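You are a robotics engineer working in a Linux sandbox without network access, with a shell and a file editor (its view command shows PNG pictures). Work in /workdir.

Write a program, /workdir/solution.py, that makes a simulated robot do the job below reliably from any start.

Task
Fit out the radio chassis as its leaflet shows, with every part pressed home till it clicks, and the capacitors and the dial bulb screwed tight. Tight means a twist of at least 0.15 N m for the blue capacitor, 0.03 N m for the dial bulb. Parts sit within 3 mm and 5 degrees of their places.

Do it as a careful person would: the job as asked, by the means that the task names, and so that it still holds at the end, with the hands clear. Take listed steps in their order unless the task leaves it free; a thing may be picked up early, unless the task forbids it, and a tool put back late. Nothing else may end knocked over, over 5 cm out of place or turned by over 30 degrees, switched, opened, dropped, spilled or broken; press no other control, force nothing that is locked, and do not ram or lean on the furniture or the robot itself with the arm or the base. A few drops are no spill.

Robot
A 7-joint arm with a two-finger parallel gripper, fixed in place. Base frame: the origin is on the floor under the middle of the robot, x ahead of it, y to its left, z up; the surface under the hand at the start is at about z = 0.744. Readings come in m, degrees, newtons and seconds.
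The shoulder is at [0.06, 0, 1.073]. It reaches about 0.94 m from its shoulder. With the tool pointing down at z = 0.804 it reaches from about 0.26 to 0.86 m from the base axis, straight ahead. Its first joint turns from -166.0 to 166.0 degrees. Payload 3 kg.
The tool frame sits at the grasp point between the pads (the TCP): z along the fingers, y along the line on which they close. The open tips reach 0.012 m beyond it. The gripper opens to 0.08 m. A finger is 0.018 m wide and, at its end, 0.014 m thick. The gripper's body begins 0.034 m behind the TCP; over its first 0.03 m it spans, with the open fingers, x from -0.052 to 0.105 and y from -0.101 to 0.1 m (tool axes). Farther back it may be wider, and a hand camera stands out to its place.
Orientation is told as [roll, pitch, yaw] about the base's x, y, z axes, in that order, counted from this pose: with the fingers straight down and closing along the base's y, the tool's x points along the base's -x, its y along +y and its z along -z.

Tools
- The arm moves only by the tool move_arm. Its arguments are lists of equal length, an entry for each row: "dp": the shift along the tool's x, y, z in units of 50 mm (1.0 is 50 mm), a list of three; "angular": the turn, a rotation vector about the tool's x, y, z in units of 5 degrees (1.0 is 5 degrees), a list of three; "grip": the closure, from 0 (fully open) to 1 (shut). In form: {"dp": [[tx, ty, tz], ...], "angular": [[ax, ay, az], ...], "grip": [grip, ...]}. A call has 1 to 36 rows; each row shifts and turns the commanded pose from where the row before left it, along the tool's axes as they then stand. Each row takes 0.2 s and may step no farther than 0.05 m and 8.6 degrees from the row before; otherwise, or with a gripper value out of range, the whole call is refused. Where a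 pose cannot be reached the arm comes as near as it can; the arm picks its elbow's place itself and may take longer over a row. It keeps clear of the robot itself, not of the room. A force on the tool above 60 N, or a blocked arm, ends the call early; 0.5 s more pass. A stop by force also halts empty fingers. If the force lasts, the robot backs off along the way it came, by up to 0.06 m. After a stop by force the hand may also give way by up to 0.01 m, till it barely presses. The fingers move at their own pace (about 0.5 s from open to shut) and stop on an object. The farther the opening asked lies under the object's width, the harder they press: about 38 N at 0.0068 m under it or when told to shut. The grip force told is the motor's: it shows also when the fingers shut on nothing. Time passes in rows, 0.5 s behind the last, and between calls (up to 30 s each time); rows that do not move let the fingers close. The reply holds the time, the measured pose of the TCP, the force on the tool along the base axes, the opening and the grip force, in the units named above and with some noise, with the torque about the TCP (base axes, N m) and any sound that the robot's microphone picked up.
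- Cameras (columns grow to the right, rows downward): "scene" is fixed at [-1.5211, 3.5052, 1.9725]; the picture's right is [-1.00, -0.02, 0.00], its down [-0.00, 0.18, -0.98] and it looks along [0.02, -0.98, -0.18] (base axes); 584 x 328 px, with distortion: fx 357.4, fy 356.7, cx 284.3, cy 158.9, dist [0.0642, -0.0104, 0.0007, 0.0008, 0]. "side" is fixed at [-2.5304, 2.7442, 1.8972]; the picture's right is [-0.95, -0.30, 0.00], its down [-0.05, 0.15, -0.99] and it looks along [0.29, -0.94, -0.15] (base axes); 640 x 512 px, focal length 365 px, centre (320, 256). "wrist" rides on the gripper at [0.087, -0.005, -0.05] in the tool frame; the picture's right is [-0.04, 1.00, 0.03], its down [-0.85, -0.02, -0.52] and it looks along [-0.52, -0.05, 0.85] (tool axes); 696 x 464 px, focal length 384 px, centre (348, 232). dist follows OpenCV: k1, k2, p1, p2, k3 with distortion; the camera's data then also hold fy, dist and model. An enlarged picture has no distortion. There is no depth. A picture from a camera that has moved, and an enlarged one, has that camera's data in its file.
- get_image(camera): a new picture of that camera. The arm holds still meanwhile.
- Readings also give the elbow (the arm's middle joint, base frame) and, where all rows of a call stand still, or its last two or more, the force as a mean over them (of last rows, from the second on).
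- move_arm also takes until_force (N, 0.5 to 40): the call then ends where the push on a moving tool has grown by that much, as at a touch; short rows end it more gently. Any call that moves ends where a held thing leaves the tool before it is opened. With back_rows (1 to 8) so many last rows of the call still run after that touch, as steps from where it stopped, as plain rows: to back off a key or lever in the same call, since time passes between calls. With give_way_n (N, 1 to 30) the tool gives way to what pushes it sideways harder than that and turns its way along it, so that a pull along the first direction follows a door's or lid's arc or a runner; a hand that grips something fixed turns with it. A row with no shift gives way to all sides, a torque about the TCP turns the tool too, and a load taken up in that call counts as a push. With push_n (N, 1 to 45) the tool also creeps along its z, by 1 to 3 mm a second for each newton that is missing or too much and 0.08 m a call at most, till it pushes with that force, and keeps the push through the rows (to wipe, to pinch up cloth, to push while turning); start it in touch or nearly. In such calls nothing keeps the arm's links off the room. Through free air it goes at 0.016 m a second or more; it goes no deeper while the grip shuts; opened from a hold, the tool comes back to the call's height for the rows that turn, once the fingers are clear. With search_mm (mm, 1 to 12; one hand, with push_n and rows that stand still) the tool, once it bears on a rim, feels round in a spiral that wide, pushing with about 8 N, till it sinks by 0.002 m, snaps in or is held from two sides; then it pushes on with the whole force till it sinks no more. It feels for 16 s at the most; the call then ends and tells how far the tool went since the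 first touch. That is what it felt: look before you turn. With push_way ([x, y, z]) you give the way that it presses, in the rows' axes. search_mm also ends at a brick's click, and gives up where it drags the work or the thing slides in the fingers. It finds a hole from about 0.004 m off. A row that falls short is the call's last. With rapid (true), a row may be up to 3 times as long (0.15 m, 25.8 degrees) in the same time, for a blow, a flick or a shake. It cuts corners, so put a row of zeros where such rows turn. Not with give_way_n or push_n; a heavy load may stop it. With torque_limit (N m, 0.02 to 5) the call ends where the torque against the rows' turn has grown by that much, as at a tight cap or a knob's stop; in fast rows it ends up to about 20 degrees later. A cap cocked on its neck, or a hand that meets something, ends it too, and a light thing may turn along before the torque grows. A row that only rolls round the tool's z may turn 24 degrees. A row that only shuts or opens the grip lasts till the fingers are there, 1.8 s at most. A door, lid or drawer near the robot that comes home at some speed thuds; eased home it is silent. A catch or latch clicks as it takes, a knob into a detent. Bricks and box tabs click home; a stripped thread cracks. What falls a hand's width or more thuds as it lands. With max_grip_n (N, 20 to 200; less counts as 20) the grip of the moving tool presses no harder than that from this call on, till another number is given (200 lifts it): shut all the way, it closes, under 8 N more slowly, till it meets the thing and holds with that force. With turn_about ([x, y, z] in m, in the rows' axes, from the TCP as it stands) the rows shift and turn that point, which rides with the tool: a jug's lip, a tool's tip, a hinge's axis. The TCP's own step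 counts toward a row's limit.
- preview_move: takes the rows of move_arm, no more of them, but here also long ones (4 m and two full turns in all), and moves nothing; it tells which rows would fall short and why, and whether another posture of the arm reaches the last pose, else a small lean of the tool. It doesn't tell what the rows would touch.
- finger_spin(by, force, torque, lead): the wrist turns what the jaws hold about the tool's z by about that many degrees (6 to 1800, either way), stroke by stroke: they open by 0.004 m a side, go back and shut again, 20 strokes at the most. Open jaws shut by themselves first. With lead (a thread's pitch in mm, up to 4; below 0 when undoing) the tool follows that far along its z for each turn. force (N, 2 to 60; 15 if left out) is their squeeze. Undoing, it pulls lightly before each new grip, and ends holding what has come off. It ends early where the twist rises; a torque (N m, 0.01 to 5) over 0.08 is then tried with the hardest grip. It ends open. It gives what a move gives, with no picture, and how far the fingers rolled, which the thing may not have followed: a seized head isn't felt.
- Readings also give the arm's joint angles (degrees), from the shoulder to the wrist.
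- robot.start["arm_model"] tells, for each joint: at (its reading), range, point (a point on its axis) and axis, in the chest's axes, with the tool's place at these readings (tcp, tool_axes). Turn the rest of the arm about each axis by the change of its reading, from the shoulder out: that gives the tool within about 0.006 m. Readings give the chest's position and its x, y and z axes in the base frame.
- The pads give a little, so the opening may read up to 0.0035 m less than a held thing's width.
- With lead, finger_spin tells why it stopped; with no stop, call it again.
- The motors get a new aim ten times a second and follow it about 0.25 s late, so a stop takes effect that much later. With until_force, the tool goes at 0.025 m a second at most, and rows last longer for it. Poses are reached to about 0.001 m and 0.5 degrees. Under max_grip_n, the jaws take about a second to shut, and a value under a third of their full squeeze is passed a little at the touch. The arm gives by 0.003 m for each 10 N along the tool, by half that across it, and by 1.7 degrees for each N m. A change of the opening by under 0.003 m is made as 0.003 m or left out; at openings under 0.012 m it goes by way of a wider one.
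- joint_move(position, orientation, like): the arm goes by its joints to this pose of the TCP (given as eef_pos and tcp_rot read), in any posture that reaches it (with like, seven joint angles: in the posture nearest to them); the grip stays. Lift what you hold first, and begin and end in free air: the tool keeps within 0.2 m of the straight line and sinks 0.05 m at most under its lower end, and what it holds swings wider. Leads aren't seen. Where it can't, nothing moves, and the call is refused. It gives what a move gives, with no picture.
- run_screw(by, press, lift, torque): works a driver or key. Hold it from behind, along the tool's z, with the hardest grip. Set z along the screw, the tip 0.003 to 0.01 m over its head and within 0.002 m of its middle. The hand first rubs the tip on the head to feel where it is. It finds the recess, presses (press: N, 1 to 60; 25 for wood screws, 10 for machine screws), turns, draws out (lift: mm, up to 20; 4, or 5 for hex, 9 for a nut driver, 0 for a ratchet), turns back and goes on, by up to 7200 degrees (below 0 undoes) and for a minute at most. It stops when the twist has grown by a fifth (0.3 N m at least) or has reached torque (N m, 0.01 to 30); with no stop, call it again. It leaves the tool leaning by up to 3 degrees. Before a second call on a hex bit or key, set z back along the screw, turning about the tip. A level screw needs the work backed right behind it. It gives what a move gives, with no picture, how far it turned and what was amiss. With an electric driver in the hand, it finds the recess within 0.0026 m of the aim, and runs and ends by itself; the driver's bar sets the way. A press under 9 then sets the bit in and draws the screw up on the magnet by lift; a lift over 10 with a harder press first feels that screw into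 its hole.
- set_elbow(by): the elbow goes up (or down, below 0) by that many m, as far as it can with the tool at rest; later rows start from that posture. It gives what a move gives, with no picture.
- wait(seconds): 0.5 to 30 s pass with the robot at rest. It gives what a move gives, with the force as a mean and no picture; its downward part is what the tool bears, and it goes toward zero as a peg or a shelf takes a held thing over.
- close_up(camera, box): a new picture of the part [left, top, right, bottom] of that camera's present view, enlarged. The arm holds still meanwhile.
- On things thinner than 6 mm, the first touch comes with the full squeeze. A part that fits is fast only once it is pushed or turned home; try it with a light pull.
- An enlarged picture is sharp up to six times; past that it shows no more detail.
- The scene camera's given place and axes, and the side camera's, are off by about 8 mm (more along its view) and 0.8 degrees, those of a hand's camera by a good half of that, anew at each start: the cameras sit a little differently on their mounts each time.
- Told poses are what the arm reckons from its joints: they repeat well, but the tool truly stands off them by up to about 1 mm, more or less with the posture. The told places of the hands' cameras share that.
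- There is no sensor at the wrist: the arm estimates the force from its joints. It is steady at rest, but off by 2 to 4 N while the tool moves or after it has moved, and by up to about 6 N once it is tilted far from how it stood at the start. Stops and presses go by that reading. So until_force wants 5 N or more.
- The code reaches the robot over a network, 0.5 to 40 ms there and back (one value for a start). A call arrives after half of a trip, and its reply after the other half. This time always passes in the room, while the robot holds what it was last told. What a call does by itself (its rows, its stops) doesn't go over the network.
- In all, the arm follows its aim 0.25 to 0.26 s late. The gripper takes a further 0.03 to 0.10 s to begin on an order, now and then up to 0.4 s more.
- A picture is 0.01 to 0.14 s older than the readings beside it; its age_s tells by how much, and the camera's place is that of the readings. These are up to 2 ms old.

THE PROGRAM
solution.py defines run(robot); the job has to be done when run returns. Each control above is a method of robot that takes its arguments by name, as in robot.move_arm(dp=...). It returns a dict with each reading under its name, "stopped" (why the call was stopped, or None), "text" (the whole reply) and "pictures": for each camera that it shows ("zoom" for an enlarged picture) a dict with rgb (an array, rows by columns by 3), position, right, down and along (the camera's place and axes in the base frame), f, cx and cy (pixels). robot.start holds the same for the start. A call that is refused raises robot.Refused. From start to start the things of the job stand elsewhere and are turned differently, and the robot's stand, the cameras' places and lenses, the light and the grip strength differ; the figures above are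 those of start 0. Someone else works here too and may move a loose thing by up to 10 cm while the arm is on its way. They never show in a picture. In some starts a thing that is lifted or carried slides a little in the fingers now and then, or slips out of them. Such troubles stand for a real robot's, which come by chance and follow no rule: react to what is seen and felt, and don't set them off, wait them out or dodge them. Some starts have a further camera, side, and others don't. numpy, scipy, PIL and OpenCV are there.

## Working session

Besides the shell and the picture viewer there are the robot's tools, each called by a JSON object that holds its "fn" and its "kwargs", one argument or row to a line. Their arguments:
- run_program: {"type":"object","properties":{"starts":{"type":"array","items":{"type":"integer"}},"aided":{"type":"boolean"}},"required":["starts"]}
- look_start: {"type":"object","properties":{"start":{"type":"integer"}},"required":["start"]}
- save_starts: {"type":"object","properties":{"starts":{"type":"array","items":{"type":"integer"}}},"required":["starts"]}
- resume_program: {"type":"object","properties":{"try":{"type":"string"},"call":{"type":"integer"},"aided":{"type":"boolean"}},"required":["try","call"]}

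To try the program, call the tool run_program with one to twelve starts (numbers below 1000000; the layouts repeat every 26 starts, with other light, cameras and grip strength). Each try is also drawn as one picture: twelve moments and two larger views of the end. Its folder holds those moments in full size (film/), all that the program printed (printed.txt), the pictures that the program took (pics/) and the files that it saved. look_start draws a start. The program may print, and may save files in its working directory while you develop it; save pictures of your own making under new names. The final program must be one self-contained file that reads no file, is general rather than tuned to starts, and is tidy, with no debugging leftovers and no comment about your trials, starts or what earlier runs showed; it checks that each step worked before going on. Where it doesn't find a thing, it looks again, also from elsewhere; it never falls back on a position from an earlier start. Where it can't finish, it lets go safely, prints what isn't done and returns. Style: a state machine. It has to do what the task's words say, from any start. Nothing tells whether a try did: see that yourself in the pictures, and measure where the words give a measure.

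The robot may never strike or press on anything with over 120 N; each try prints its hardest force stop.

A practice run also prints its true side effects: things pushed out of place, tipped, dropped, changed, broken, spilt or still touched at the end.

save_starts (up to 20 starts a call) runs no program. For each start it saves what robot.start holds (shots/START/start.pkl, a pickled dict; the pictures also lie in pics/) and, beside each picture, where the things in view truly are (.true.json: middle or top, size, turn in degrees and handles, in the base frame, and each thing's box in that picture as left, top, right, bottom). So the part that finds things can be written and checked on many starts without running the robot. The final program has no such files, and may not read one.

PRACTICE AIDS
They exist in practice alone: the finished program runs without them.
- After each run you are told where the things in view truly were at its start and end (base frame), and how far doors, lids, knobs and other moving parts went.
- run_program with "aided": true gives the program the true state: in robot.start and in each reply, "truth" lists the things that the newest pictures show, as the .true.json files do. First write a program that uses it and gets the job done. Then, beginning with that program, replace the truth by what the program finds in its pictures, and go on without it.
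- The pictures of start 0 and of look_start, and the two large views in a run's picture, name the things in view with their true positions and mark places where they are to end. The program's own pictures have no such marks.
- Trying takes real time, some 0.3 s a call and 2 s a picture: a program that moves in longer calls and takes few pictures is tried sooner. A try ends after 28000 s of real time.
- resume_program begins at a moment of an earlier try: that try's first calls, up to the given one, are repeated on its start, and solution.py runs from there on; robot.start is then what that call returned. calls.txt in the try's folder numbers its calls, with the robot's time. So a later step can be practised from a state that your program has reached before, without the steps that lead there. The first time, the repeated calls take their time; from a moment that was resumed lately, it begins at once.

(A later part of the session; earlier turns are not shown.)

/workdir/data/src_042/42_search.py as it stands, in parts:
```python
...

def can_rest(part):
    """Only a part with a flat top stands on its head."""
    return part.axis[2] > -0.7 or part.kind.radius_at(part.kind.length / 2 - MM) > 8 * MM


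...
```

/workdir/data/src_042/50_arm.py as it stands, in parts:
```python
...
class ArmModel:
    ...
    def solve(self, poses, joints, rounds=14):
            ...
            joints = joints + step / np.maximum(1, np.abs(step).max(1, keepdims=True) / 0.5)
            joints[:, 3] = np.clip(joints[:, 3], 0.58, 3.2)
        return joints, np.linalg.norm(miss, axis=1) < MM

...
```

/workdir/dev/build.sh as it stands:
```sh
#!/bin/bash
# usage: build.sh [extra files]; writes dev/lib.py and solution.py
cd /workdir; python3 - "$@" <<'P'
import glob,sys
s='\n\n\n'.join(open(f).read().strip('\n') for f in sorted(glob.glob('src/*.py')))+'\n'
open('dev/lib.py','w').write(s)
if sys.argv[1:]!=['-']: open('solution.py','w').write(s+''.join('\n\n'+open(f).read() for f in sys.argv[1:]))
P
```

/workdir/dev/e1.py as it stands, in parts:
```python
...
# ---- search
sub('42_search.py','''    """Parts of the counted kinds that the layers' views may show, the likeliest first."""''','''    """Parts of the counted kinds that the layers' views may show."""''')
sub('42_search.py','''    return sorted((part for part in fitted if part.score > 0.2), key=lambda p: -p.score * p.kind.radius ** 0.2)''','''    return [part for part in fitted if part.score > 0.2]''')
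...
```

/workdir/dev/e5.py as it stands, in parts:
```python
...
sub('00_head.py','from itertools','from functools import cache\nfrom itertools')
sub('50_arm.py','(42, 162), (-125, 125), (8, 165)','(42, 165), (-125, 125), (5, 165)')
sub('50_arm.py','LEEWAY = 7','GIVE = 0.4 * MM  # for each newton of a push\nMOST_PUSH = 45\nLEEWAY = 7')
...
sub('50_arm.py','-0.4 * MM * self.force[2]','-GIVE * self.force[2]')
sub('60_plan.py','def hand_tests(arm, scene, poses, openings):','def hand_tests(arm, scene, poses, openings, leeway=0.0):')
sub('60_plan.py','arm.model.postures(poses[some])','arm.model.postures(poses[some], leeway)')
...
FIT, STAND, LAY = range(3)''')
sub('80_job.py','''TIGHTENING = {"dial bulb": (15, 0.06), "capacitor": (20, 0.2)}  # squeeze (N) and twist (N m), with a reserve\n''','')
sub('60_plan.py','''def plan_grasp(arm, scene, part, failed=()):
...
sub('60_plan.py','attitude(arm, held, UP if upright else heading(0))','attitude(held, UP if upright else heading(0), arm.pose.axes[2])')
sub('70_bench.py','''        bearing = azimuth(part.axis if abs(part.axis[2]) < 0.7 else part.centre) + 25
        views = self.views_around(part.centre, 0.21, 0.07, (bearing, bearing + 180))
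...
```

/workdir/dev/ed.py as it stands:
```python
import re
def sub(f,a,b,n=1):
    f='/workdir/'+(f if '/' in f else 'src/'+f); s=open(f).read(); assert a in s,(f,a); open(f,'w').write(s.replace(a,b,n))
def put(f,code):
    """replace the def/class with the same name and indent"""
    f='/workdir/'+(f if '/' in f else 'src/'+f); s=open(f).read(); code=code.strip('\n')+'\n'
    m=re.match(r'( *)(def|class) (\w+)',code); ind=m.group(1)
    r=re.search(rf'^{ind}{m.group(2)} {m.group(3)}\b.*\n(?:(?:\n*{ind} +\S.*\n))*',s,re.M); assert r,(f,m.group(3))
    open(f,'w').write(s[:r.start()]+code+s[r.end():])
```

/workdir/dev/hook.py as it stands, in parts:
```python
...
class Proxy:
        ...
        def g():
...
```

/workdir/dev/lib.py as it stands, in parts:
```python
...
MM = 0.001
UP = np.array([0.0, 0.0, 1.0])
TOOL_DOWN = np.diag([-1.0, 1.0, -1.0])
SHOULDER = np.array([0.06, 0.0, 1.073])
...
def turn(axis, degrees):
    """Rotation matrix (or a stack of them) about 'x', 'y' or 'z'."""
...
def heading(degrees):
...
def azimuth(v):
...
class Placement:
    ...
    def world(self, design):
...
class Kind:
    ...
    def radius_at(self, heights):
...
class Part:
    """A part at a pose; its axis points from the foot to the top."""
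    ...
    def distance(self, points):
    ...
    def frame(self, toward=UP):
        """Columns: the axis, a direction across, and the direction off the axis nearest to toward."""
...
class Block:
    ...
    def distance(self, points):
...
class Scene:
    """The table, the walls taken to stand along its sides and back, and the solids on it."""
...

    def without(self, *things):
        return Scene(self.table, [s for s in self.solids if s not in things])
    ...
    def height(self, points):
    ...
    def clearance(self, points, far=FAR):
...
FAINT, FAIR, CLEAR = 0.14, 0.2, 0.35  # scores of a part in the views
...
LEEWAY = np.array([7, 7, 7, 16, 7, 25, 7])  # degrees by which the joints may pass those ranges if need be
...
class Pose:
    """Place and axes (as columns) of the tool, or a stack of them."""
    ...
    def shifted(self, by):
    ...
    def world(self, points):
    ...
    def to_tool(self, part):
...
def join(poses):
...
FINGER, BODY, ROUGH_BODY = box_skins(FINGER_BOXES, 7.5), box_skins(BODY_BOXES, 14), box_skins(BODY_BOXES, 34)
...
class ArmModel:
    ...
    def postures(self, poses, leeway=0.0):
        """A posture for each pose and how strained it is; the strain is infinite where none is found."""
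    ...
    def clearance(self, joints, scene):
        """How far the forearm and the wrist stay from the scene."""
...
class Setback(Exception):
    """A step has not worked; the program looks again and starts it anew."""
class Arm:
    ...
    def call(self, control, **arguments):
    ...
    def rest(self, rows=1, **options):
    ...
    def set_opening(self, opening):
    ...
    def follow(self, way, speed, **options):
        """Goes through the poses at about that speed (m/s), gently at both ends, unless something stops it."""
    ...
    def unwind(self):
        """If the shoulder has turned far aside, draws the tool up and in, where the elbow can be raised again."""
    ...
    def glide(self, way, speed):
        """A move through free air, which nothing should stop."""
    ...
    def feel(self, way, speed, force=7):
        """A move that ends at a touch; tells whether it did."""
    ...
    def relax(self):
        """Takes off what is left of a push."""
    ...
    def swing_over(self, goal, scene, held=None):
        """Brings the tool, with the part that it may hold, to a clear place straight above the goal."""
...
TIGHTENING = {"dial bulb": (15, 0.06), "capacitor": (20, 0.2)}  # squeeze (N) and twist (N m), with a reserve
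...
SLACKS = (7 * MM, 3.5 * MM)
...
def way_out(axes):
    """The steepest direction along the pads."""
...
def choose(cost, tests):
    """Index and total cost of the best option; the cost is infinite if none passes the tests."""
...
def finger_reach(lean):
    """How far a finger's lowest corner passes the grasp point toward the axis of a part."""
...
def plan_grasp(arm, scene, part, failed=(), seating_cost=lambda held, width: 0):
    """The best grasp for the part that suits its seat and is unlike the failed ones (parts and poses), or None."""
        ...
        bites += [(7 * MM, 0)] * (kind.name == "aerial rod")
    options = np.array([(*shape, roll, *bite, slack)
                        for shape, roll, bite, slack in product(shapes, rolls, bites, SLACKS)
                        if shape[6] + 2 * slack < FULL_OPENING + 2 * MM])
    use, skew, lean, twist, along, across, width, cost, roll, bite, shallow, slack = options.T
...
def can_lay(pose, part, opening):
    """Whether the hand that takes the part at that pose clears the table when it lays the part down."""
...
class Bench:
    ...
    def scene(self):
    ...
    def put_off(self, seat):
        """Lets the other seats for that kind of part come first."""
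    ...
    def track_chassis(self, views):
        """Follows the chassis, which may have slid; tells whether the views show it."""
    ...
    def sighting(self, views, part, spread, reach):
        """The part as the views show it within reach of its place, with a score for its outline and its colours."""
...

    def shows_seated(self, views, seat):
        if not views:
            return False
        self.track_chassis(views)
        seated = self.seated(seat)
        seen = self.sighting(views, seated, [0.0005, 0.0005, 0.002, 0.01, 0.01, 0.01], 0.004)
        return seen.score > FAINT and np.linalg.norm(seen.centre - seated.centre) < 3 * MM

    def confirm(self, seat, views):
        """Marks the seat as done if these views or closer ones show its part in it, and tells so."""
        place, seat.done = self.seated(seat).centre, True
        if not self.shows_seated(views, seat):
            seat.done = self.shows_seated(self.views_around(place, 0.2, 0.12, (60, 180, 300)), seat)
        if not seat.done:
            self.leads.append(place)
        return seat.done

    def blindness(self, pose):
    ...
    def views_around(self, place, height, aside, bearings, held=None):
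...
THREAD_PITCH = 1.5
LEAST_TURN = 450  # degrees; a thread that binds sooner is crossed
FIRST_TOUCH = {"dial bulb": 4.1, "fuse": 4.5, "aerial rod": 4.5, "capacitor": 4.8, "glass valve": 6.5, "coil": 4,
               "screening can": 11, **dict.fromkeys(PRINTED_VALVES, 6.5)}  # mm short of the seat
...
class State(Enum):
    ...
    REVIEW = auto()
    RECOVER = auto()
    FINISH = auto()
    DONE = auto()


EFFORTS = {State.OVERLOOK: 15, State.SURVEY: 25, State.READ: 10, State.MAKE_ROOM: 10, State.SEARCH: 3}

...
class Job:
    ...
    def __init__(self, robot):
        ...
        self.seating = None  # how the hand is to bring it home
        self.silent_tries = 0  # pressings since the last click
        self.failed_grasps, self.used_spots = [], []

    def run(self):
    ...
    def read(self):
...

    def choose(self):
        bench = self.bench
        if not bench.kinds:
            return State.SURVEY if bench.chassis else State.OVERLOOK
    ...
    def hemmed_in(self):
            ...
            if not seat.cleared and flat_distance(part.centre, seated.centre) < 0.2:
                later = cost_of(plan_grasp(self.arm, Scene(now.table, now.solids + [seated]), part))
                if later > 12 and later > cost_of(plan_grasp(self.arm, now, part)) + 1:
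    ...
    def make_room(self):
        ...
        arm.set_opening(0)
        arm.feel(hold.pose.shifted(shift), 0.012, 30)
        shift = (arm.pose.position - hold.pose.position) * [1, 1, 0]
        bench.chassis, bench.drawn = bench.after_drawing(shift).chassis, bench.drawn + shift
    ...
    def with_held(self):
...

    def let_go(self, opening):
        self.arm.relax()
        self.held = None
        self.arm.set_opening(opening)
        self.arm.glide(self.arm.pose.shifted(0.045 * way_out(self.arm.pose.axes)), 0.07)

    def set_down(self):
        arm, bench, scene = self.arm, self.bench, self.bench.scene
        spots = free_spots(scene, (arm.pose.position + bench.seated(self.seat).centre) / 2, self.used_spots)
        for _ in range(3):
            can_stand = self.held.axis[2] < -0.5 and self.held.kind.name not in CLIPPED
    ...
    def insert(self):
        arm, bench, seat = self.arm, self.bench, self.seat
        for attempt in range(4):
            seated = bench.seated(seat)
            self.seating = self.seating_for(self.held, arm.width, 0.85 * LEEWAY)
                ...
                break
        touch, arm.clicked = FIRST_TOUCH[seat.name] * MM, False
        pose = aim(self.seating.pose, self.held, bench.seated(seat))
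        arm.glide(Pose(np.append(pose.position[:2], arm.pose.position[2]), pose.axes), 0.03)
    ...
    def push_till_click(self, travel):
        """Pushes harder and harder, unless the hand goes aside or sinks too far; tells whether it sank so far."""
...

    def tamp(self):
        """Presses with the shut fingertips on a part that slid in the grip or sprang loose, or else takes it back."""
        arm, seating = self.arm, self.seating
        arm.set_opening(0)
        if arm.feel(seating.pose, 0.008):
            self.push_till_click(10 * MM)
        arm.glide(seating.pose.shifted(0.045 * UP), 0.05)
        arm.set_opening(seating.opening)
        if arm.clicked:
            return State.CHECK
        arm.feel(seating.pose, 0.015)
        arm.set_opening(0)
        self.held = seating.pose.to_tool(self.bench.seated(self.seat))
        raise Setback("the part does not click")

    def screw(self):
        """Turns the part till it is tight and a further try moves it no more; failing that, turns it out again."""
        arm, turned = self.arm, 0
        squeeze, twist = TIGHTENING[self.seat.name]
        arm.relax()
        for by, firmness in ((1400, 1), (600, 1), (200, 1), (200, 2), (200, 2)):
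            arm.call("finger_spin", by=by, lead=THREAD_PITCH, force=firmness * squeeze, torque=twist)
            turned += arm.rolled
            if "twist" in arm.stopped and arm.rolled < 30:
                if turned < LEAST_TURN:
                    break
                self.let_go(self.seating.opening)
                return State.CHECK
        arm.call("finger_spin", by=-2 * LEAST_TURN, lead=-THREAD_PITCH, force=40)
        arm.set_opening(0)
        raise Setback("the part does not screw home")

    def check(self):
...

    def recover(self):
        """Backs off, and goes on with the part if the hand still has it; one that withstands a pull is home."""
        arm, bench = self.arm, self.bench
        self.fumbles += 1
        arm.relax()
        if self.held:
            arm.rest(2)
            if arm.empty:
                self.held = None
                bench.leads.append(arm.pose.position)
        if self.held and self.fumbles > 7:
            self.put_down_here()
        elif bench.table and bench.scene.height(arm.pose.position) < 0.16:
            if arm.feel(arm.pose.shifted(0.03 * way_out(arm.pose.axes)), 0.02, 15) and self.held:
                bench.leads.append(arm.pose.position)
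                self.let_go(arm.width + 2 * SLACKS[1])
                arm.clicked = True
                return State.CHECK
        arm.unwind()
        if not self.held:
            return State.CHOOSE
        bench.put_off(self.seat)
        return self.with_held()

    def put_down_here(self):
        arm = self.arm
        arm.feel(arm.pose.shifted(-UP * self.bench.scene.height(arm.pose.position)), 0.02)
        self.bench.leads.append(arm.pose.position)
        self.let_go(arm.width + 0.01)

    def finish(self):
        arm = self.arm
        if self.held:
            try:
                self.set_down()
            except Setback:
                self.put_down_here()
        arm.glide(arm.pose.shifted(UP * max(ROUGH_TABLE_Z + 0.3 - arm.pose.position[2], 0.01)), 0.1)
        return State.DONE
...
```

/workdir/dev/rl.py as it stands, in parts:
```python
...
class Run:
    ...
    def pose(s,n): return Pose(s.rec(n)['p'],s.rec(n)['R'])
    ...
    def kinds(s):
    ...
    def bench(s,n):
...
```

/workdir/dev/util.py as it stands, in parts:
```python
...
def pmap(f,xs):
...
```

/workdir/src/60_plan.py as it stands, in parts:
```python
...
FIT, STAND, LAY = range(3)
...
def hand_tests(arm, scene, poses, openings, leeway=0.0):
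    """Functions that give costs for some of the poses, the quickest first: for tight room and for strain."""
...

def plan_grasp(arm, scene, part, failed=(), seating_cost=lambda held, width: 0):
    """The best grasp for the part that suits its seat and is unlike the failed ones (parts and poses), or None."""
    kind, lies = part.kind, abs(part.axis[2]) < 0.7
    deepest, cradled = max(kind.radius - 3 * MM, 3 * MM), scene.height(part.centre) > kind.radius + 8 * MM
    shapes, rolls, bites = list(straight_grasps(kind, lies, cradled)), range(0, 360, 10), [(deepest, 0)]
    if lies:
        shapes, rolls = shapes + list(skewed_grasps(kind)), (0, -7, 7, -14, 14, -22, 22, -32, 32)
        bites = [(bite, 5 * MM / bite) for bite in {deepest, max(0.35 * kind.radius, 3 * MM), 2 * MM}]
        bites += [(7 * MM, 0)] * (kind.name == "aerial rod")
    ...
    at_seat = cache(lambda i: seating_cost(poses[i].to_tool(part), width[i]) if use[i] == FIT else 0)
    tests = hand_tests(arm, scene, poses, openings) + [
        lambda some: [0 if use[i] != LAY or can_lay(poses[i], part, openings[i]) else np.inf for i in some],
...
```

View /workdir/pics/m.png

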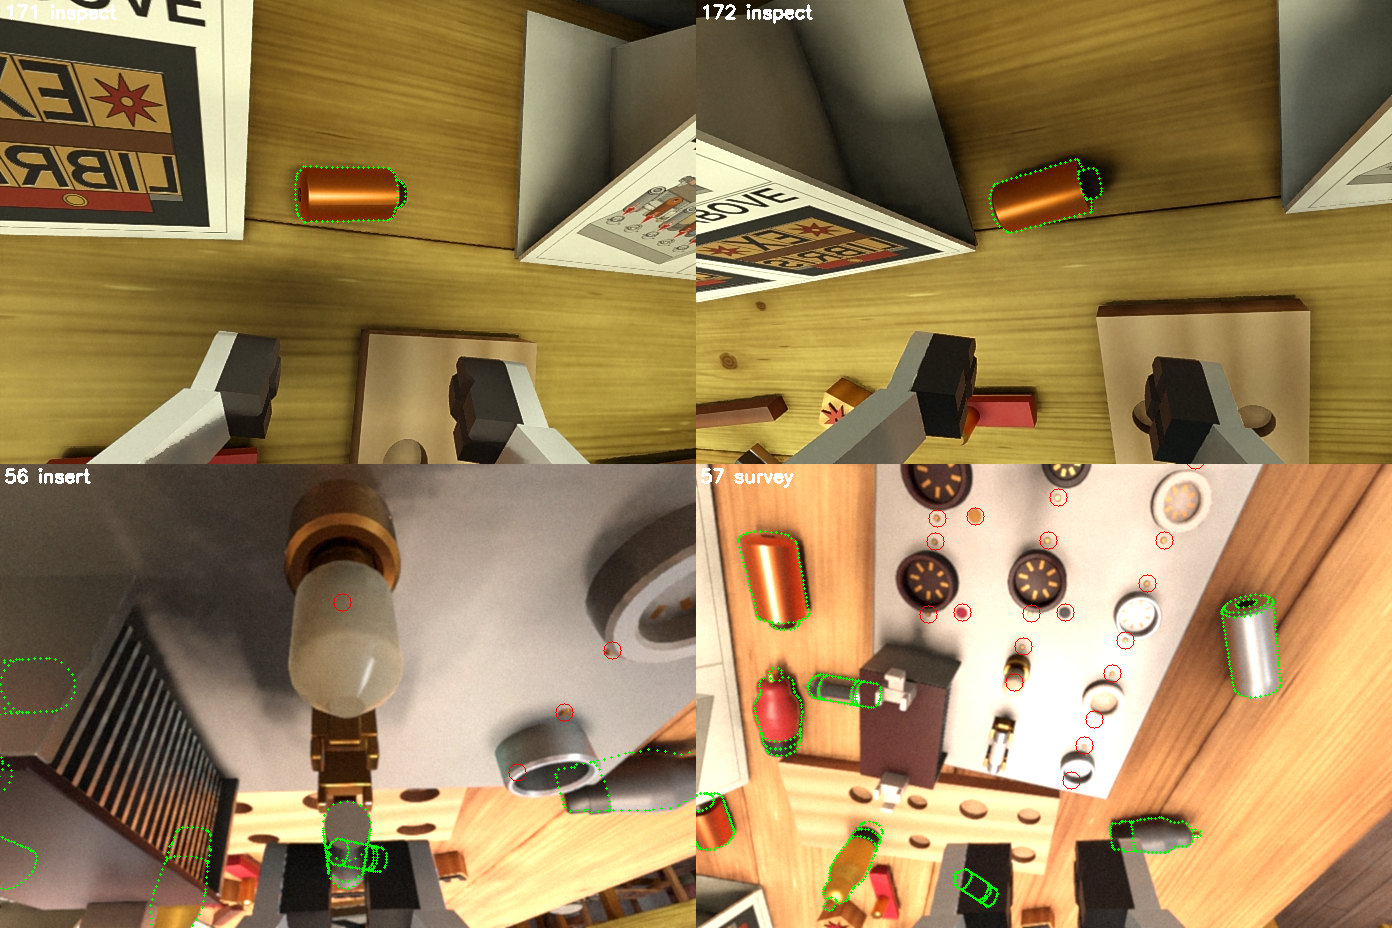

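```bash
cd /workdir/dev && export OMP_NUM_THREADS=1; cat > t60.py <<'E'
from rl import *
seen={}
for d in sorted(glob.glob('/workdir/runs/0[34]*')):
    try: R=Run(d)
    except Exception: continue
    L=int(d.split('start')[1])%26
    r=next((r for r in R.data if r['loose']),None)
    if r: seen[L]=(d[14:],sorted([(round(float(np.linalg.norm(p[1]-SHOULDER)),3),p[0],int((azimuth(p[2])-azimuth(p[1]-SHOULDER))%180),round(float(p[2][2]))) for p in r['loose'] if p[3]>.3])[::-1][:2],len(r['loose']))
for L in sorted(seen): print(L,*seen[L])
E
python3 t60.py; sed -n 1,40p t46.py
```

```text
0 041_start130 [(0.928, 'screening can', 40, 0), (0.859, 'screening can', 88, 0)] 16
1 041_start131 [(0.864, 'screening can', 42, 0), (0.862, 'red valve', 135, 0)] 16
2 041_start132 [(0.903, 'glass valve', 162, 0), (0.865, 'screening can', 95, 0)] 16
3 042_start133 [(0.912, 'glass valve', 112, 0), (0.899, 'dial bulb', 74, 0)] 16
4 042_start134 [(0.894, 'screening can', 11, 0), (0.821, 'aerial rod', 115, 0)] 16
5 042_start135 [(0.893, 'glass valve', 108, 0), (0.883, 'capacitor', 1, 0)] 16
6 041_start136 [(0.849, 'capacitor', 29, 0), (0.824, 'glass valve', 124, 0)] 16
7 042_start163 [(0.893, 'screening can', 67, 0), (0.835, 'capacitor', 49, 0)] 16
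8 041_start138 [(0.844, 'red valve', 127, 0), (0.787, 'aerial rod', 109, 0)] 16
9 042_start139 [(0.855, 'grey valve', 171, 0), (0.852, 'glass valve', 120, 0)] 16
10 040_start114 [(0.838, 'screening can', 82, 0), (0.787, 'coil', 15, 0)] 16
11 042_start141 [(0.886, 'grey valve', 175, 0), (0.802, 'coil', 24, 0)] 16
12 043_start168 [(0.891, 'capacitor', 105, 0), (0.858, 'coil', 54, 0)] 16
13 041_start143 [(0.892, 'coil', 106, 0), (0.876, 'coil', 107, 0)] 16
14 038_start92 [(0.914, 'capacitor', 33, 0), (0.89, 'glass valve', 122, 0)] 16
15 041_start145 [(0.893, 'screening can', 131, 0), (0.842, 'screening can', 66, 0)] 16
16 040_start120 [(0.897, 'coil', 60, 0), (0.888, 'gold valve', 164, 0)] 16
17 040_start121 [(0.826, 'red valve', 82, 0), (0.819, 'glass valve', 158, 1)] 16
18 043_start148 [(0.884, 'aerial rod', 115, 0), (0.84, 'fuse', 117, 0)] 16
19 042_start149 [(0.898, 'grey valve', 48, 0), (0.828, 'capacitor', 42, 0)] 16
20 043_start20 [(0.875, 'dial bulb', 150, 0), (0.861, 'glass valve', 122, 0)] 16
21 043_start21 [(0.884, 'screening can', 87, 0), (0.882, 'dial bulb', 35, 0)] 16
22 043_start22 [(0.953, 'coil', 73, 0), (0.894, 'capacitor', 94, 0)] 16
23 043_start23 [(0.793, 'glass valve', 177, 0), (0.792, 'aerial rod', 109, 0)] 16
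24 043_start24 [(0.935, 'coil', 73, 0), (0.876, 'screening can', 99, 0)] 16
25 043_start25 [(0.901, 'coil', 79, 0), (0.881, 'glass valve', 147, 0)] 16
from t44 import *
def mkb(r):
    s,n,pc,pa,i=r; c,sc,K,arm,seats=base(s); nb=len(chassis_blocks(c)); p=Part(K[n],pc,pa)
    b=Bench.__new__(Bench); b.chassis,b.table,b.kinds,b.cards,b.holders,b.clutter,b.loose,b.drawn=c,sc.table,K,[],sc.solids[nb:],[],[p],np.zeros(3); b.seats=leaflet_seats(PRINTED_VALVES)
    for x in b.seats[:i]: x.done=True
    return arm,b,p
def f(r):
    arm,b,p=mkb(r); g=plan_grasp(arm,b.scene,p); sh=b.shift_away(p); h=plan_drawing(arm,b.scene,b.chassis,sh)
    return round(cost_of(g)),round(cost_of(plan_grasp(arm,b.after_drawing(sh).scene,p))),round(cost_of(h)),round((azimuth(sh)-b.chassis.yaw)%360)
if __name__=='__main__':
    own=[(s,p.kind.name,p.centre,p.axis,0) for s in (102,119) for p in A[s][2] if 110<A[s][0].design(p.centre)[1] and abs(A[s][0].design(p.centre)[0])<170]
    print([(r[:2],f(r)) for r in own])
    for n in ('nograsp','nograsp_late'):
        R=pickle.load(open(f'data/{n}.pkl','rb')); M=pmap(f,R); print(' '.join('%d>%d'%m[:2] for m in M)); print('holds',Counter(m[2] for m in M))
        for (s,n,p,a,i),m in zip(R,M):
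            if min(m[:2])>90: c=A[s][0]; print(s,n[:5],c.design(p)[:2].round(),round((azimuth(a)-c.yaw)%180),flat_distance(p,SHOULDER).round(2),m[3],end=' | ')
        print(flush=True)
```

```bash
cd /workdir/dev && export OMP_NUM_THREADS=1 && cat > t61.py <<'E'
from rl import *
R=Run('043_start22'); b=R.bench(174); K=R.kinds(); tz=b.table.frame.origin[2]
T=replace(b.table,high=b.table.high+1); sc=Scene(T,[])
def f(a):
    n,ang=a; k=K[n]; lo,hi=0.88,0.99
    for _ in range(5):
        D=(lo+hi)/2; z=tz+k.radius; r=np.sqrt(D*D-(SHOULDER[2]-z)**2)
        p=Part(k,np.array([SHOULDER[0]+r,0,z]),heading(float(ang)))
        if plan_grasp(b.arm,sc,p): lo=D
        else: hi=D
    return round(lo*1000)
A=[0,22,38,52,68,82,90,105,120,135,160,180]
print(A)
for n in ('coil','capacitor','screening can','glass valve','red valve','dial bulb'):
    print(n[:5],pmap(f,[(n,a) for a in A]),flush=True)
part=[p for p in b.loose if p.kind.name=='coil'][0]; t=time.time(); g=plan_grasp(b.arm,b.scene,part); print(time.time()-t)
if g: h=g.pose.to_tool(part); print(g.cost,h.centre*1000,h.axis,g.width,g.opening,np.degrees(b.arm.model.postures(join([g.pose]),LEEWAY)[0]))
E
time python3 t61.py
```

```text
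[0, 22, 38, 52, 68, 82, 90, 105, 120, 135, 160, 180]
coil [952, 952, 952, 952, 949, 945, 945, 945, 949, 952, 956, 956]
capac [952, 956, 952, 952, 949, 945, 945, 945, 949, 952, 956, 959]
scree [956, 956, 952, 952, 949, 952, 952, 949, 949, 952, 956, 959]
glass [956, 952, 952, 952, 949, 945, 945, 945, 949, 952, 952, 956]
red v [969, 966, 962, 952, 952, 945, 945, 952, 952, 956, 962, 966]
dial  [942, 949, 949, 949, 942, 942, 945, 942, 949, 949, 949, 952]
1.1169703006744385
real	2m46.348s
user	5m23.695s
sys	0m1.412s
```

```bash
cd /workdir && export OMP_NUM_THREADS=1 && python3 - <<'E'
import sys; sys.path.insert(0,'dev')
from ed import *
sub('60_plan.py','''def plan_grasp(''','''def stretched_grasps(part):
    """Likewise for grasps with the arm stretched, which get no more than the near side of a lying part."""
    kind, skew = part.kind, (azimuth(SHOULDER - part.centre) - azimuth(part.axis) + 90) % 180 - 90
    side = np.sign(heading(azimuth(part.axis) + skew) @ (SHOULDER - part.centre))
    shapes = [(np.clip(skew, -15, 15), kind.length / 2 - inset * MM) for inset in (3, 7)]
    if has_flat_top(kind) and "hollow" not in kind.colours:
        shapes += [(np.sign(skew) * max(abs(skew), 78), short * MM) for short in (8, 12)]
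    for (skew, along), twist in product(shapes, (0, 180)):
        yield LAY, skew, 45 * side, twist, side * along, *span(kind, skew, side * (along - 8 * MM)), 15


def plan_grasp(''')
sub('60_plan.py','''        shapes, rolls = shapes + list(skewed_grasps(kind)), (0, -7, 7, -14, 14, -22, 22, -32, 32)
''','''        shapes += [*skewed_grasps(kind), *(stretched_grasps(part) if far else [])]
        rolls = (0, -7, 7, -14, 14, -22, 22, -32, 32)
''')
sub('60_plan.py','''    kind, lies = part.kind, abs(part.axis[2]) < 0.7
''','''    kind, lies, far = part.kind, abs(part.axis[2]) < 0.7, np.linalg.norm(part.centre - SHOULDER) > 0.92
''')
sub('60_plan.py','''    tests = hand_tests(arm, scene, poses, openings) + [''','''    tests = hand_tests(arm, scene, poses, openings, 0.5 * LEEWAY * far) + [''')
sub('42_search.py','''def can_rest(part):
    """Only a part with a flat top stands on its head."""
    return part.axis[2] > -0.7 or part.kind.radius_at(part.kind.length / 2 - MM) > 8 * MM
''','''def has_flat_top(kind):
    return kind.radius_at(kind.length / 2 - MM) > 8 * MM


def can_rest(part):
    return part.axis[2] > -0.7 or has_flat_top(part.kind)
''')
E
dev/build.sh -; cd dev; time python3 t61.py
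```

```text
[0, 22, 38, 52, 68, 82, 90, 105, 120, 135, 160, 180]
coil [969, 969, 959, 959, 956, 956, 956, 956, 956, 966, 969, 969]
capac [973, 973, 962, 962, 956, 956, 956, 956, 956, 966, 973, 973]
scree [973, 973, 959, 959, 956, 956, 956, 952, 956, 966, 973, 973]
glass [969, 969, 959, 956, 952, 949, 949, 952, 952, 962, 969, 969]
red v [980, 980, 969, 966, 956, 952, 952, 956, 959, 973, 980, 980]
dial  [956, 956, 952, 952, 945, 949, 949, 949, 952, 952, 959, 956]
1.0484340190887451
21.704332256274984 [-1.0505  0.6836 18.0211] [ 0.147  -0.9781  0.147 ] 0.06311002097148682 0.07711002097148682 [[  33.34     85.5722    0.       41.7706  -18.047     8.1816 -160.1285]]
real	2m59.267s
user	5m48.928s
sys	0m1.333s
```

```bash
cd /workdir && export OMP_NUM_THREADS=1 && python3 - <<'E'
import sys; sys.path.insert(0,'dev')
from ed import *
sub('60_plan.py','''        shapes += [*skewed_grasps(kind), *(stretched_grasps(part) if far else [])]
        rolls = (0, -7, 7, -14, 14, -22, 22, -32, 32)
''','''        shapes, rolls = shapes + list(skewed_grasps(kind)), (0, -7, 7, -14, 14, -22, 22, -32, 32)
''')
sub('60_plan.py','''    options = np.array([(*shape, roll, *bite, slack)
                        for shape, roll, bite, slack in product(shapes, rolls, bites, SLACKS)
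''','''    holds = [*product(shapes, bites), *product(stretched_grasps(part) if lies and far else [], [(deepest, 0)])]
    options = np.array([(*shape, roll, *bite, slack) for (shape, bite), roll, slack in product(holds, rolls, SLACKS)
''')
sub('60_plan.py',"side * (along - 8 * MM)), 15","side * (along - 8 * MM)), 13")
sub('70_bench.py','''    def shows_seated(self, views, seat):
        if not views:
            return False
        self.track_chassis(views)
        seated = self.seated(seat)
        seen = self.sighting(views, seated, [0.0005, 0.0005, 0.002, 0.01, 0.01, 0.01], 0.004)
        return seen.score > FAINT and np.linalg.norm(seen.centre - seated.centre) < 3 * MM

    def confirm(self, seat, views):
        """Marks the seat as done if these views or closer ones show its part in it, and tells so."""
        place, seat.done = self.seated(seat).centre, True
        if not self.shows_seated(views, seat):
            seat.done = self.shows_seated(self.views_around(place, 0.2, 0.12, (60, 180, 300)), seat)
        if not seat.done:
            self.leads.append(place)
        return seat.done
''','''    def shows_seated(self, views, seat, least=FAINT, short=0.0):
        """Whether the views show the seat's part in it, or that much short of home."""
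        if not views:
            return False
        self.track_chassis(views)
        seated = self.seated(seat)
        seated.centre += short * UP
        seen = self.sighting(views, seated, [0.0005, 0.0005, 0.002, 0.01, 0.01, 0.01], 0.004)
        return seen.score > least and np.linalg.norm(seen.centre - seated.centre) < 3 * MM

    def seat_views(self, seat):
        return self.views_around(self.seated(seat).centre, 0.2, 0.12, (60, 180, 300))

    def confirm(self, seat, views):
        """Marks the seat as done if these views or closer ones show its part in it, and tells so."""
        seat.done = True
        if not self.shows_seated(views, seat):
            seat.done = self.shows_seated(self.seat_views(seat), seat)
        if not seat.done:
            self.leads.append(self.seated(seat).centre)
        return seat.done
''')
J='80_job.py'
sub(J,"    RECOVER = auto()\n","    RECOVER = auto()\n    RETAKE = auto()\n")
sub(J,"EFFORTS = {State.OVERLOOK: 15, State.SURVEY: 25, State.READ: 10, State.MAKE_ROOM: 10, State.SEARCH: 3}","EFFORTS = {State.OVERLOOK: 15, State.SURVEY: 25, State.READ: 10, State.MAKE_ROOM: 10, State.RETAKE: 5, State.SEARCH: 3}")
sub(J,'''        self.silent_tries = 0  # pressings since the last click
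''','''        self.silent_tries = 0  # pressings since the last click
        self.turned = 0  # degrees by which it has been screwed in
''')
sub(J,'''    def choose(self):
        bench = self.bench
''','''    def choose(self):
        bench, self.seating = self.bench, None
''')
sub(J,"        arm.feel(hold.pose.shifted(shift), 0.012, 30)\n","        arm.follow(hold.pose.shifted(shift), 0.012, until_force=30)\n")
put(J,'''
    def let_go(self, opening):
        arm, self.held = self.arm, None
        arm.relax()
        arm.set_opening(opening)
        away = arm.pose.shifted(0.045 * way_out(arm.pose.axes))
        arm.follow(away, 0.07)
        if arm.stopped:  # the robot may take the release for a slip
            arm.feel(away, 0.025, 15)
''')
sub(J,"        touch, arm.clicked = FIRST_TOUCH[seat.name] * MM, False\n","        touch = FIRST_TOUCH[seat.name] * MM\n")
sub(J,'''        arm, bench, seat = self.arm, self.bench, self.seat
        for attempt in range(4):''','''        arm, bench, seat = self.arm, self.bench, self.seat
        arm.clicked, self.turned = False, 0
        for attempt in range(4):''')
put(J,'''
    def tamp(self):
        """Presses with the shut fingertips on a part that slid in the grip or sprang loose, or else takes it back."""
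        arm, seating = self.arm, self.seating
        arm.set_opening(0)
        if arm.feel(seating.pose, 0.008):
            self.push_till_click(10 * MM)
        arm.glide(seating.pose.shifted(0.045 * UP), 0.05)
        arm.set_opening(seating.opening)
        if arm.clicked:
            return State.CHECK
        self.grip_in_seat()
        raise Setback("the part does not click")

    def grip_in_seat(self):
        self.arm.feel(self.seating.pose, 0.015)
        self.arm.set_opening(0)
        self.held = self.seating.pose.to_tool(self.bench.seated(self.seat))
        if self.arm.empty:
            raise Setback("the part is not felt in its seat")
''')
put(J,'''
    def screw(self):
        """Turns the part till it is tight and a further try moves it no more; failing that, turns it out again."""
        arm, (squeeze, twist) = self.arm, TIGHTENING[self.seat.name]
        arm.relax()
        for by, firmness in ((1400, 1), (600, 1), (200, 1), (200, 2), (200, 2)):
            arm.call("finger_spin", by=by, lead=THREAD_PITCH, force=firmness * squeeze, torque=twist)
            self.turned += arm.rolled
            if "twist" in arm.stopped and arm.rolled < 30:
                if self.turned < LEAST_TURN:
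                    break
                self.let_go(self.seating.opening)
                return State.CHECK
        arm.call("finger_spin", by=-min(self.turned + LEAST_TURN, 1800), lead=-THREAD_PITCH, force=40)
        arm.set_opening(0)
        raise Setback("the part does not screw home")
''')
put(J,'''
    def recover(self):
        """Backs off, and goes on with the part if the hand still has it; one that withstands a pull is in its seat."""
        arm, bench = self.arm, self.bench
        self.fumbles += 1
        arm.relax()
        if self.held:
            arm.rest(2)
            if arm.empty:
                self.held = None
                bench.leads.append(arm.pose.position)
        if self.held and self.fumbles > 7:
            self.put_down_here()
        elif bench.table and bench.scene.height(arm.pose.position) < 0.16:
            if arm.feel(arm.pose.shifted(0.03 * way_out(arm.pose.axes)), 0.02, 15) and self.held:
                bench.leads.append(arm.pose.position)
                self.let_go(arm.width + 2 * SLACKS[1])
                arm.clicked = self.seat.name not in TIGHTENING
        arm.unwind()
        if not self.held:
            return State.RETAKE if self.seating else State.CHOOSE
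        bench.put_off(self.seat)
        return self.with_held()

    def retake(self):
        """Looks whether the part has stayed in its seat without the fingers, and goes on with it there."""
        arm, bench, seat = self.arm, self.bench, self.seat
        seating, self.seating = self.seating, None
        views = bench.seat_views(seat)
        if arm.clicked:
            bench.confirm(seat, views)
        elif any(bench.shows_seated(views, seat, CLEAR, short * MM) for short in (0, FIRST_TOUCH[seat.name])):
            arm.opening, self.seating = seating.opening, seating
            arm.swing_over(seating.pose.shifted(0.06 * UP), Scene(bench.table, bench.scene.solids + [bench.seated(seat)]))
            self.grip_in_seat()
            return State.SCREW if seat.name in TIGHTENING else State.PRESS
        return State.CHOOSE
''')
sub('40_scene.py','''    def without(self''','''    def plus(self, thing):
        return Scene(self.table, self.solids + [thing])

    def without(self''')
sub(J,"Scene(bench.table, bench.scene.solids + [bench.seated(seat)])","bench.scene.plus(bench.seated(seat))")
sub(J,"Scene(now.table, now.solids + [seated])","now.plus(seated)")
E
dev/build.sh -; awk 'length>120' dev/lib.py; cd dev; sed -i 's/^for n in (.coil.,.*/for n in sys.argv[1:]:/' t61.py; python3 t61.py coil; cat stress.py
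```

```text
[0, 22, 38, 52, 68, 82, 90, 105, 120, 135, 160, 180]
coil [966, 959, 956, 956, 952, 952, 952, 956, 956, 956, 966, 966]
1.0859217643737793
29.745994062159866 [-2.7588  0.6907 16.3128] [ 0.5017 -0.8403  0.2054] 0.06067056894803593 0.06767056894803593 [[  34.3848   86.9075    0.       40.9187   -1.4663    5.5986 -198.3435]]
_hook=hook
def hook(job):
    """forces the fallbacks"""
    global aim
    seen=set(); press=job.press; aim0=aim
    def press2():
        n=job.seat.name
        if n in('coil','screening can','fuse','glass valve','red valve') and ('t',n) not in seen and not job.arm.clicked:
            seen.add(('t',n)); job.arm.push(10)
            if not job.arm.clicked: return State.TAMP
        return press()
    job.press=press2
    ins=job.insert; off=[0]
    def ins2():
        n=job.seat.name; off[0]=0
        if n in('capacitor','gold valve','dial bulb') or (n in('coil','glass valve','screening can') and len(job.bench.free_seats(n))==1):
            if ('o',n) not in seen: seen.add(('o',n)); off[0]=0.003; log('   OFFSET')
        try: return ins()
        finally: off[0]=0
    job.insert=ins2
    aim=lambda p,h,g: aim0(p,h,g).shifted(np.array([0,off[0],0]))
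    _hook(job)
```

```bash
cd /workdir/dev && export OMP_NUM_THREADS=1 && cat > t62.py <<'E'
from rl import *
R=Run('043_start22'); b=R.bench(174); part=[p for p in b.loose if p.kind.name=='coil'][0]; kind=part.kind
S=list(stretched_grasps(part)); print([np.round(s,3) for s in S[4:6]])
sk0=S[4][1]; side=np.sign(S[4][2])
O=np.array(list(product((74,78,84,90),(40,45,50),(0,180),(8,12,15),(12.3,9,5.4),(0,-7,7,-14,14))))
skew,lean,twist,along,bite,roll=O.T; skew=skew*np.sign(sk0); lean=lean*side; along=along*side*MM; bite=bite*MM
frames = part.frame() @ turn("z", skew) @ turn("x", roll)
shifts = np.stack([along, 0*along, np.maximum(finger_reach(lean) - bite, 0)], 1)
poses = Pose(part.centre + (frames @ shifts[..., None])[..., 0], frames @ turn("y", lean) @ TOOL_DOWN @ turn("z", twist))
T=hand_tests(b.arm,b.scene,poses,np.full(len(O),0.077),0.5*LEEWAY); some=np.arange(len(O))
C=np.array([t(some) for t in T]).T; q,st=b.arm.model.postures(poses,LEEWAY); cl=b.arm.model.clearance(q,b.scene)
z=np.array([poses[i].to_tool(part).centre for i in some])*1000
for i in sorted(np.flatnonzero(np.isfinite(st)),key=lambda i:z[i,2])[:40]:
    if O[i,2]==O[np.argmin(C.sum(1)),2]: print(O[i],z[i].round(1),C[i].round(1),np.degrees(q[i,3:]).round(),round(cl[i]*1000))
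E
python3 t62.py
```

```text
[array([  2.   , -78.   , -45.   ,   0.   ,  -0.008,   0.001,   0.063,  13.   ]), array([  2.   , -78.   , -45.   , 180.   ,  -0.008,   0.001,   0.063,  13.   ])]
[ 84.   40.  180.   12.   12.3  14. ] [ 7.   0.  10.3] [inf  6. inf inf] [  36.   13.   14. -176.] 46
[ 78.   40.  180.   12.   12.3   0. ] [ 7.   0.  10.3] [0.  7.  0.  2.8] [  34.  -10.   17. -168.] 43
[ 84.   40.  180.   12.   12.3   7. ] [ 7.   0.  10.3] [0.  6.3 inf 3.5] [  35.   -6.   16. -163.] 46
[ 74.   40.  180.   12.   12.3  -7. ] [ 7.   0.  10.3] [0.  inf inf 4.6] [  33.  -18.   18. -167.] 35
[ 90.   40.  180.   12.   12.3  14. ] [ 7.   0.  10.3] [inf 5.3 inf inf] [  36.   -2.   13. -157.] 43
[ 74.   45.  180.   12.   12.3   0. ] [ 6.2  0.  10.7] [inf 4.8 0.  inf] [  38.   -2.    8. -178.] 32
[ 78.   45.  180.   12.   12.3   7. ] [ 6.2  0.  10.7] [inf 4.9 inf inf] [  38.    9.    8. -181.] 32
[ 78.   45.  180.   12.   12.3   0. ] [ 6.2  0.  10.7] [inf 7.3 0.  inf] [  37.  -16.    9. -162.] 20
[ 84.   45.  180.   12.   12.3  14. ] [ 6.2  0.  10.7] [inf 5.5 inf inf] [  38.   13.    7. -175.] 29
[ 74.   45.  180.   12.   12.3  -7. ] [ 6.2  0.  10.7] [inf 10. inf inf] [  36.  -25.   10. -161.] 13
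[ 84.   45.  180.   12.   12.3   7. ] [ 6.2  0.  10.7] [inf 7.1 inf inf] [  38.  -14.    8. -155.] 20
[ 78.   45.  180.   12.   12.3  -7. ] [ 6.2  0.  10.7] [inf inf inf inf] [  34.  -34.   13. -150.] 11
[ 84.   45.  180.   12.   12.3   0. ] [ 6.2  0.  10.7] [ inf 11.1  4.2  inf] [  35.  -31.   13. -144.] 13
[ 90.   45.  180.   12.   12.3   7. ] [ 6.2  0.  10.7] [inf inf inf inf] [  35.  -30.   12. -135.] 12
[ 90.   45.  180.   12.   12.3  14. ] [ 6.2 -0.  10.7] [inf 8.4 inf inf] [  38.  -14.    7. -146.] 16
[ 74.   45.  180.   12.   12.3 -14. ] [ 6.2  0.  10.7] [inf inf inf inf] [  33.  -41.   14. -151.] 6
```

```bash
cd /workdir && export OMP_NUM_THREADS=1 && python3 - <<'E'
import sys; sys.path.insert(0,'dev')
from ed import *
sub('60_plan.py','''    for (skew, along), twist in product(shapes, (0, 180)):
        yield LAY, skew, 45 * side, twist,''','''    for (skew, along), lean, twist in product(shapes, (35, 40, 45), (0, 180)):
        yield LAY, skew, side * lean, twist,''')
E
dev/build.sh -; cd dev; python3 t61.py coil capacitor; cat >> t62.py <<'E'
i=[i for i in some if tuple(O[i])==(78,45,180,12,12.3,0)][0]
P=poses[i].world(BODY); print(b.scene.height(P).min(),[(type(s).__name__,round(s.distance(P).min()*1000,1),BODY[s.distance(P).argmin()]) for s in b.scene.solids if s.distance(P).min()<0.02])
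E
python3 t62.py | tail -1
```

```text
[0, 22, 38, 52, 68, 82, 90, 105, 120, 135, 160, 180]
coil [966, 962, 956, 956, 952, 952, 952, 956, 956, 956, 966, 966]
capac [973, 966, 959, 956, 952, 952, 952, 956, 956, 959, 973, 973]
1.2646121978759766
29.745994062159866 [-2.7588  0.6907 16.3128] [ 0.5017 -0.8403  0.2054] 0.06067056894803593 0.06767056894803593 [[  34.3848   86.9075    0.       40.9187   -1.4663    5.5986 -198.3435]]
0.014252375587657795 [('Block', np.float64(6.0), array([-0.022,  0.101, -0.034])), ('Block', np.float64(-1.0), array([-0.052 , -0.0067, -0.046 ]))]
```

```bash
cd /workdir/dev && export OMP_NUM_THREADS=1 && cat > t63.py <<'E'
from rl import *
R=Run('043_start22'); b=R.bench(174); part=[p for p in b.loose if p.kind.name=='coil'][0]; kind=part.kind
O=np.array(list(stretched_grasps(part)))[12:]; use,skew,lean,twist,along,across,width,cost=O.T
frames = part.frame() @ turn("z", skew)
shifts = np.stack([along, across, np.maximum(finger_reach(lean) - (kind.radius-3*MM), 0)], 1)
poses = Pose(part.centre + (frames @ shifts[..., None])[..., 0], frames @ turn("y", lean) @ TOOL_DOWN @ turn("z", twist))
T=hand_tests(b.arm,b.scene,poses,width+0.014,0.5*LEEWAY); some=np.arange(len(O))
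C=np.array([t(some) for t in T]).T; q,st=b.arm.model.postures(poses,LEEWAY)
for i in some: print(O[i,1:],C[i].round(1),np.degrees(q[i,3:]).round(1),can_lay(poses[i],part,width[i]+.014))
E
python3 t63.py
```

```text
[-78.     -35.       0.      -0.008    0.0007   0.0631  13.    ] [inf inf 3.3 inf] [44.3 -7.4 19.6 10.2] True
[-78.     -35.     180.      -0.008    0.0007   0.0631  13.    ] [0.  inf 3.3 0.8] [  47.6   -7.5   18.2 -169.7] True
[-78.     -40.       0.      -0.008    0.0007   0.0631  13.    ] [inf inf  2. inf] [33.2 -9.4 18.2 11.8] False
[-78.     -40.     180.      -0.008    0.0007   0.0631  13.    ] [0.  inf 2.  2.6] [  33.2   -9.4   18.2 -168.2] True
[-78.     -45.       0.      -0.008    0.0007   0.0631  13.    ] [inf inf 1.1 inf] [ 33.2 -13.6  12.4  15.6] False
[-78.     -45.     180.      -0.008    0.0007   0.0631  13.    ] [0.  inf 1.1 inf] [  33.2  -13.6   12.4 -164.4] True
[-78.     -35.       0.      -0.012    0.0007   0.0631  13.    ] [inf inf 0.2 inf] [33.2 -6.8 24.2  9.6] True
[-78.     -35.     180.      -0.012    0.0007   0.0631  13.    ] [0.  inf 0.2 1.3] [  33.2   -6.8   24.2 -170.4] True
[-78.     -40.       0.      -0.012    0.0007   0.0631  13.    ] [inf inf  0. inf] [33.9 -9.9 17.2 12.4] False
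[-78.     -40.     180.      -0.012    0.0007   0.0631  13.    ] [0.  inf 0.  2.8] [  33.9   -9.9   17.2 -167.6] True
[-78.     -45.       0.      -0.012    0.0007   0.0631  13.    ] [inf 7.4 0.  inf] [ 37.3 -16.5   9.4  18.4] False
[-78.     -45.     180.      -0.012    0.0007   0.0631  13.    ] [inf 7.3 0.  inf] [  37.3  -16.5    9.4 -161.6] True
```

```bash
cd /workdir && export OMP_NUM_THREADS=1 && python3 - <<'E'
import sys; sys.path.insert(0,'dev')
from ed import *
sub('60_plan.py','0.5 * LEEWAY * far','0.7 * LEEWAY * far')
sub('50_arm.py','np.clip(joints[:, 3], 0.58, 3.2)','np.clip(joints[:, 3], 0.55, 3.2)')
E
cat > dev/stress2.py <<'E'
_hook=hook
def hook(job):
    """far coils first; parts left in their seats"""
    seen=set(); read=job.read
    def read2():
        r=read(); S=job.bench.seats; first=lambda n:[s for s in S if s.name==n]
        job.bench.seats=first('coil')+[first(n)[0] for n in('dial bulb','fuse','capacitor','glass valve','screening can')]; return r
    job.read=read2
    ins=job.insert; chk=job.check
    def ins2():
        r=ins(); n=job.seat.name
        if n in('dial bulb','glass valve','screening can') and n not in seen and r in(State.PRESS,State.SCREW):
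            seen.add(n); job.let_go(job.seating.opening); raise Setback('TEST left')
        return r
    def chk2():
        n=job.seat.name
        if n in('fuse','capacitor') and n not in seen: seen.add(n); raise Setback('TEST after')
        return chk()
    job.insert,job.check=ins2,chk2
    _hook(job)
E
dev/build.sh dev/hook.py dev/stress2.py; cd dev; python3 t61.py
```

```text
[0, 22, 38, 52, 68, 82, 90, 105, 120, 135, 160, 180]
1.1577394008636475
22.934458295420907 [ 7.0283  0.6836 10.2927] [ 0.1593 -0.9781  0.1336] 0.06311002097148682 0.07711002097148682 [[  34.2381   89.2926    0.       33.923    -9.9262   17.1866 -167.6098]]
```

{"fn": "run_program", "kwargs": {
  "starts": [48,50],
  "aided": true
}}

```text
start 48: the program ran to its end; ended at 801 s after 510 calls; force stops 0; side effects: none; picture: runs/044_start48/film.png
truly, at the start (base frame, m): radio chassis middle [0.606, 0.123, 0.78], turned -77.0 degrees; grey valve middle [0.434, 0.241, 0.746], turned 71.0 degrees; gold valve middle [0.756, 0.322, 0.746], turned 13.0 degrees; small glass valve middle [0.741, 0.2, 0.74], turned 20.0 degrees; screening can middle [0.782, 0.035, 0.746], turned -2.0 degrees; screening can middle [0.752, -0.241, 0.746], turned 15.0 degrees; screening can middle [0.418, 0.116, 0.746], turned 119.0 degrees; blue capacitor middle [0.488, -0.055, 0.744], turned 165.0 degrees; blue capacitor middle [0.881, -0.128, 0.744], turned -95.0 degrees; dial bulb middle [0.528, -0.21, 0.737], turned -11.0 degrees; white fuse middle [0.741, -0.081, 0.758], turned 104.0 degrees; black aerial rod middle [0.791, -0.068, 0.758], turned 104.0 degrees; parts holder middle [0.69, -0.093, 0.745], turned -76.0 degrees
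truly, at the end (base frame, m): radio chassis middle [0.606, 0.123, 0.78], turned -77.0 degrees; gold valve middle [0.756, 0.322, 0.746], turned 13.0 degrees; small glass valve middle [0.741, 0.2, 0.74], turned 20.0 degrees; screening can middle [0.782, 0.035, 0.746], turned -2.0 degrees; screening can middle [0.752, -0.241, 0.746], turned 15.0 degrees; blue capacitor middle [1.046, -0.072, 0.744], turned 12.0 degrees; black aerial rod middle [0.791, -0.068, 0.758], turned 104.0 degrees; radio leaflet middle [0.917, 0.198, 0.857], turned -80.0 degrees; parts holder middle [0.69, -0.093, 0.745], turned -76.0 degrees
set_down: stopped in row 2: the held thing left the tool; the commanded pose is now the measured one
dial bulb: it is not seen between the fingers
insert: TEST left
check: TEST after
pick: stopped in row 5: the held thing left the tool; the commanded pose is now the measured one
choose: the hand does not get at the capacitor
choose: the hand does not get at the capacitor
choose: the hand does not get at the capacitor
choose: the hand does not get at the capacitor
choose: the hand does not get at the capacitor
choose: the hand does not get at the capacitor
Not fitted: capacitor, glass valve, screening can

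start 50: the program ran to its end; ended at 1819 s after 1223 calls; force stops 0; side effects: none; picture: runs/044_start50/film.png
truly, at the start (base frame, m): radio chassis middle [0.392, -0.449, 0.794], turned -143.0 degrees; red valve middle [0.627, -0.497, 0.761], turned -33.0 degrees; grey valve middle [0.458, -0.193, 0.761], turned 40.0 degrees; gold valve middle [0.688, -0.358, 0.794], turned -133.0 degrees; small glass valve middle [0.574, -0.478, 0.756], turned -47.0 degrees; small glass valve middle [0.666, -0.229, 0.756], turned -86.0 degrees; copper coil middle [0.806, -0.469, 0.761], turned -139.0 degrees; letter e block middle [0.647, -0.136, 0.757], turned -113.0 degrees; letter l block middle [0.735, -0.087, 0.758], turned -131.0 degrees; letter b block middle [0.749, -0.172, 0.757], turned -138.0 degrees; valve holder middle [0.629, -0.337, 0.754], turned -136.0 degrees
truly, at the end (base frame, m): radio chassis middle [0.391, -0.449, 0.794], turned -143.0 degrees; grey valve middle [0.458, -0.193, 0.761], turned 40.0 degrees; gold valve middle [0.688, -0.358, 0.794], turned -133.0 degrees; small glass valve middle [0.006, -0.447, 0.774], turned -139.0 degrees; screening can middle [0.143, -0.442, 0.761], turned 49.0 degrees; screening can middle [0.307, -0.323, 0.761], turned -107.0 degrees; screening can middle [0.359, -0.762, 0.761], turned -150.0 degrees; copper coil middle [0.307, -0.438, 0.821], turned -84.0 degrees; blue capacitor middle [0.34, -0.488, 0.825], turned -90.0 degrees; blue capacitor middle [0.222, -0.522, 0.759], turned 121.0 degrees; black aerial rod middle [0.247, -0.716, 0.773], turned 34.0 degrees; parts holder middle [0.189, -0.631, 0.761], turned -146.0 degrees
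coil: it is not seen between the fingers
insert: TEST left
check: TEST after
pick: the hand met something
check: TEST after
insert: TEST left
insert: the hand met something
insert: the hand met something
insert: the hand met something
insert: the hand met something
insert: the hand met something
insert: the hand met something
insert: the hand met something
insert: the hand met something
glass valve: the fingers have not shut on it
glass valve: the fingers have not shut on it
glass valve: the fingers have not shut on it
glass valve: the fingers have not shut on it
glass valve: the fingers have not shut on it
glass valve: the fingers have not shut on it
insert: the hand met something
Not fitted: glass valve, screening can
```

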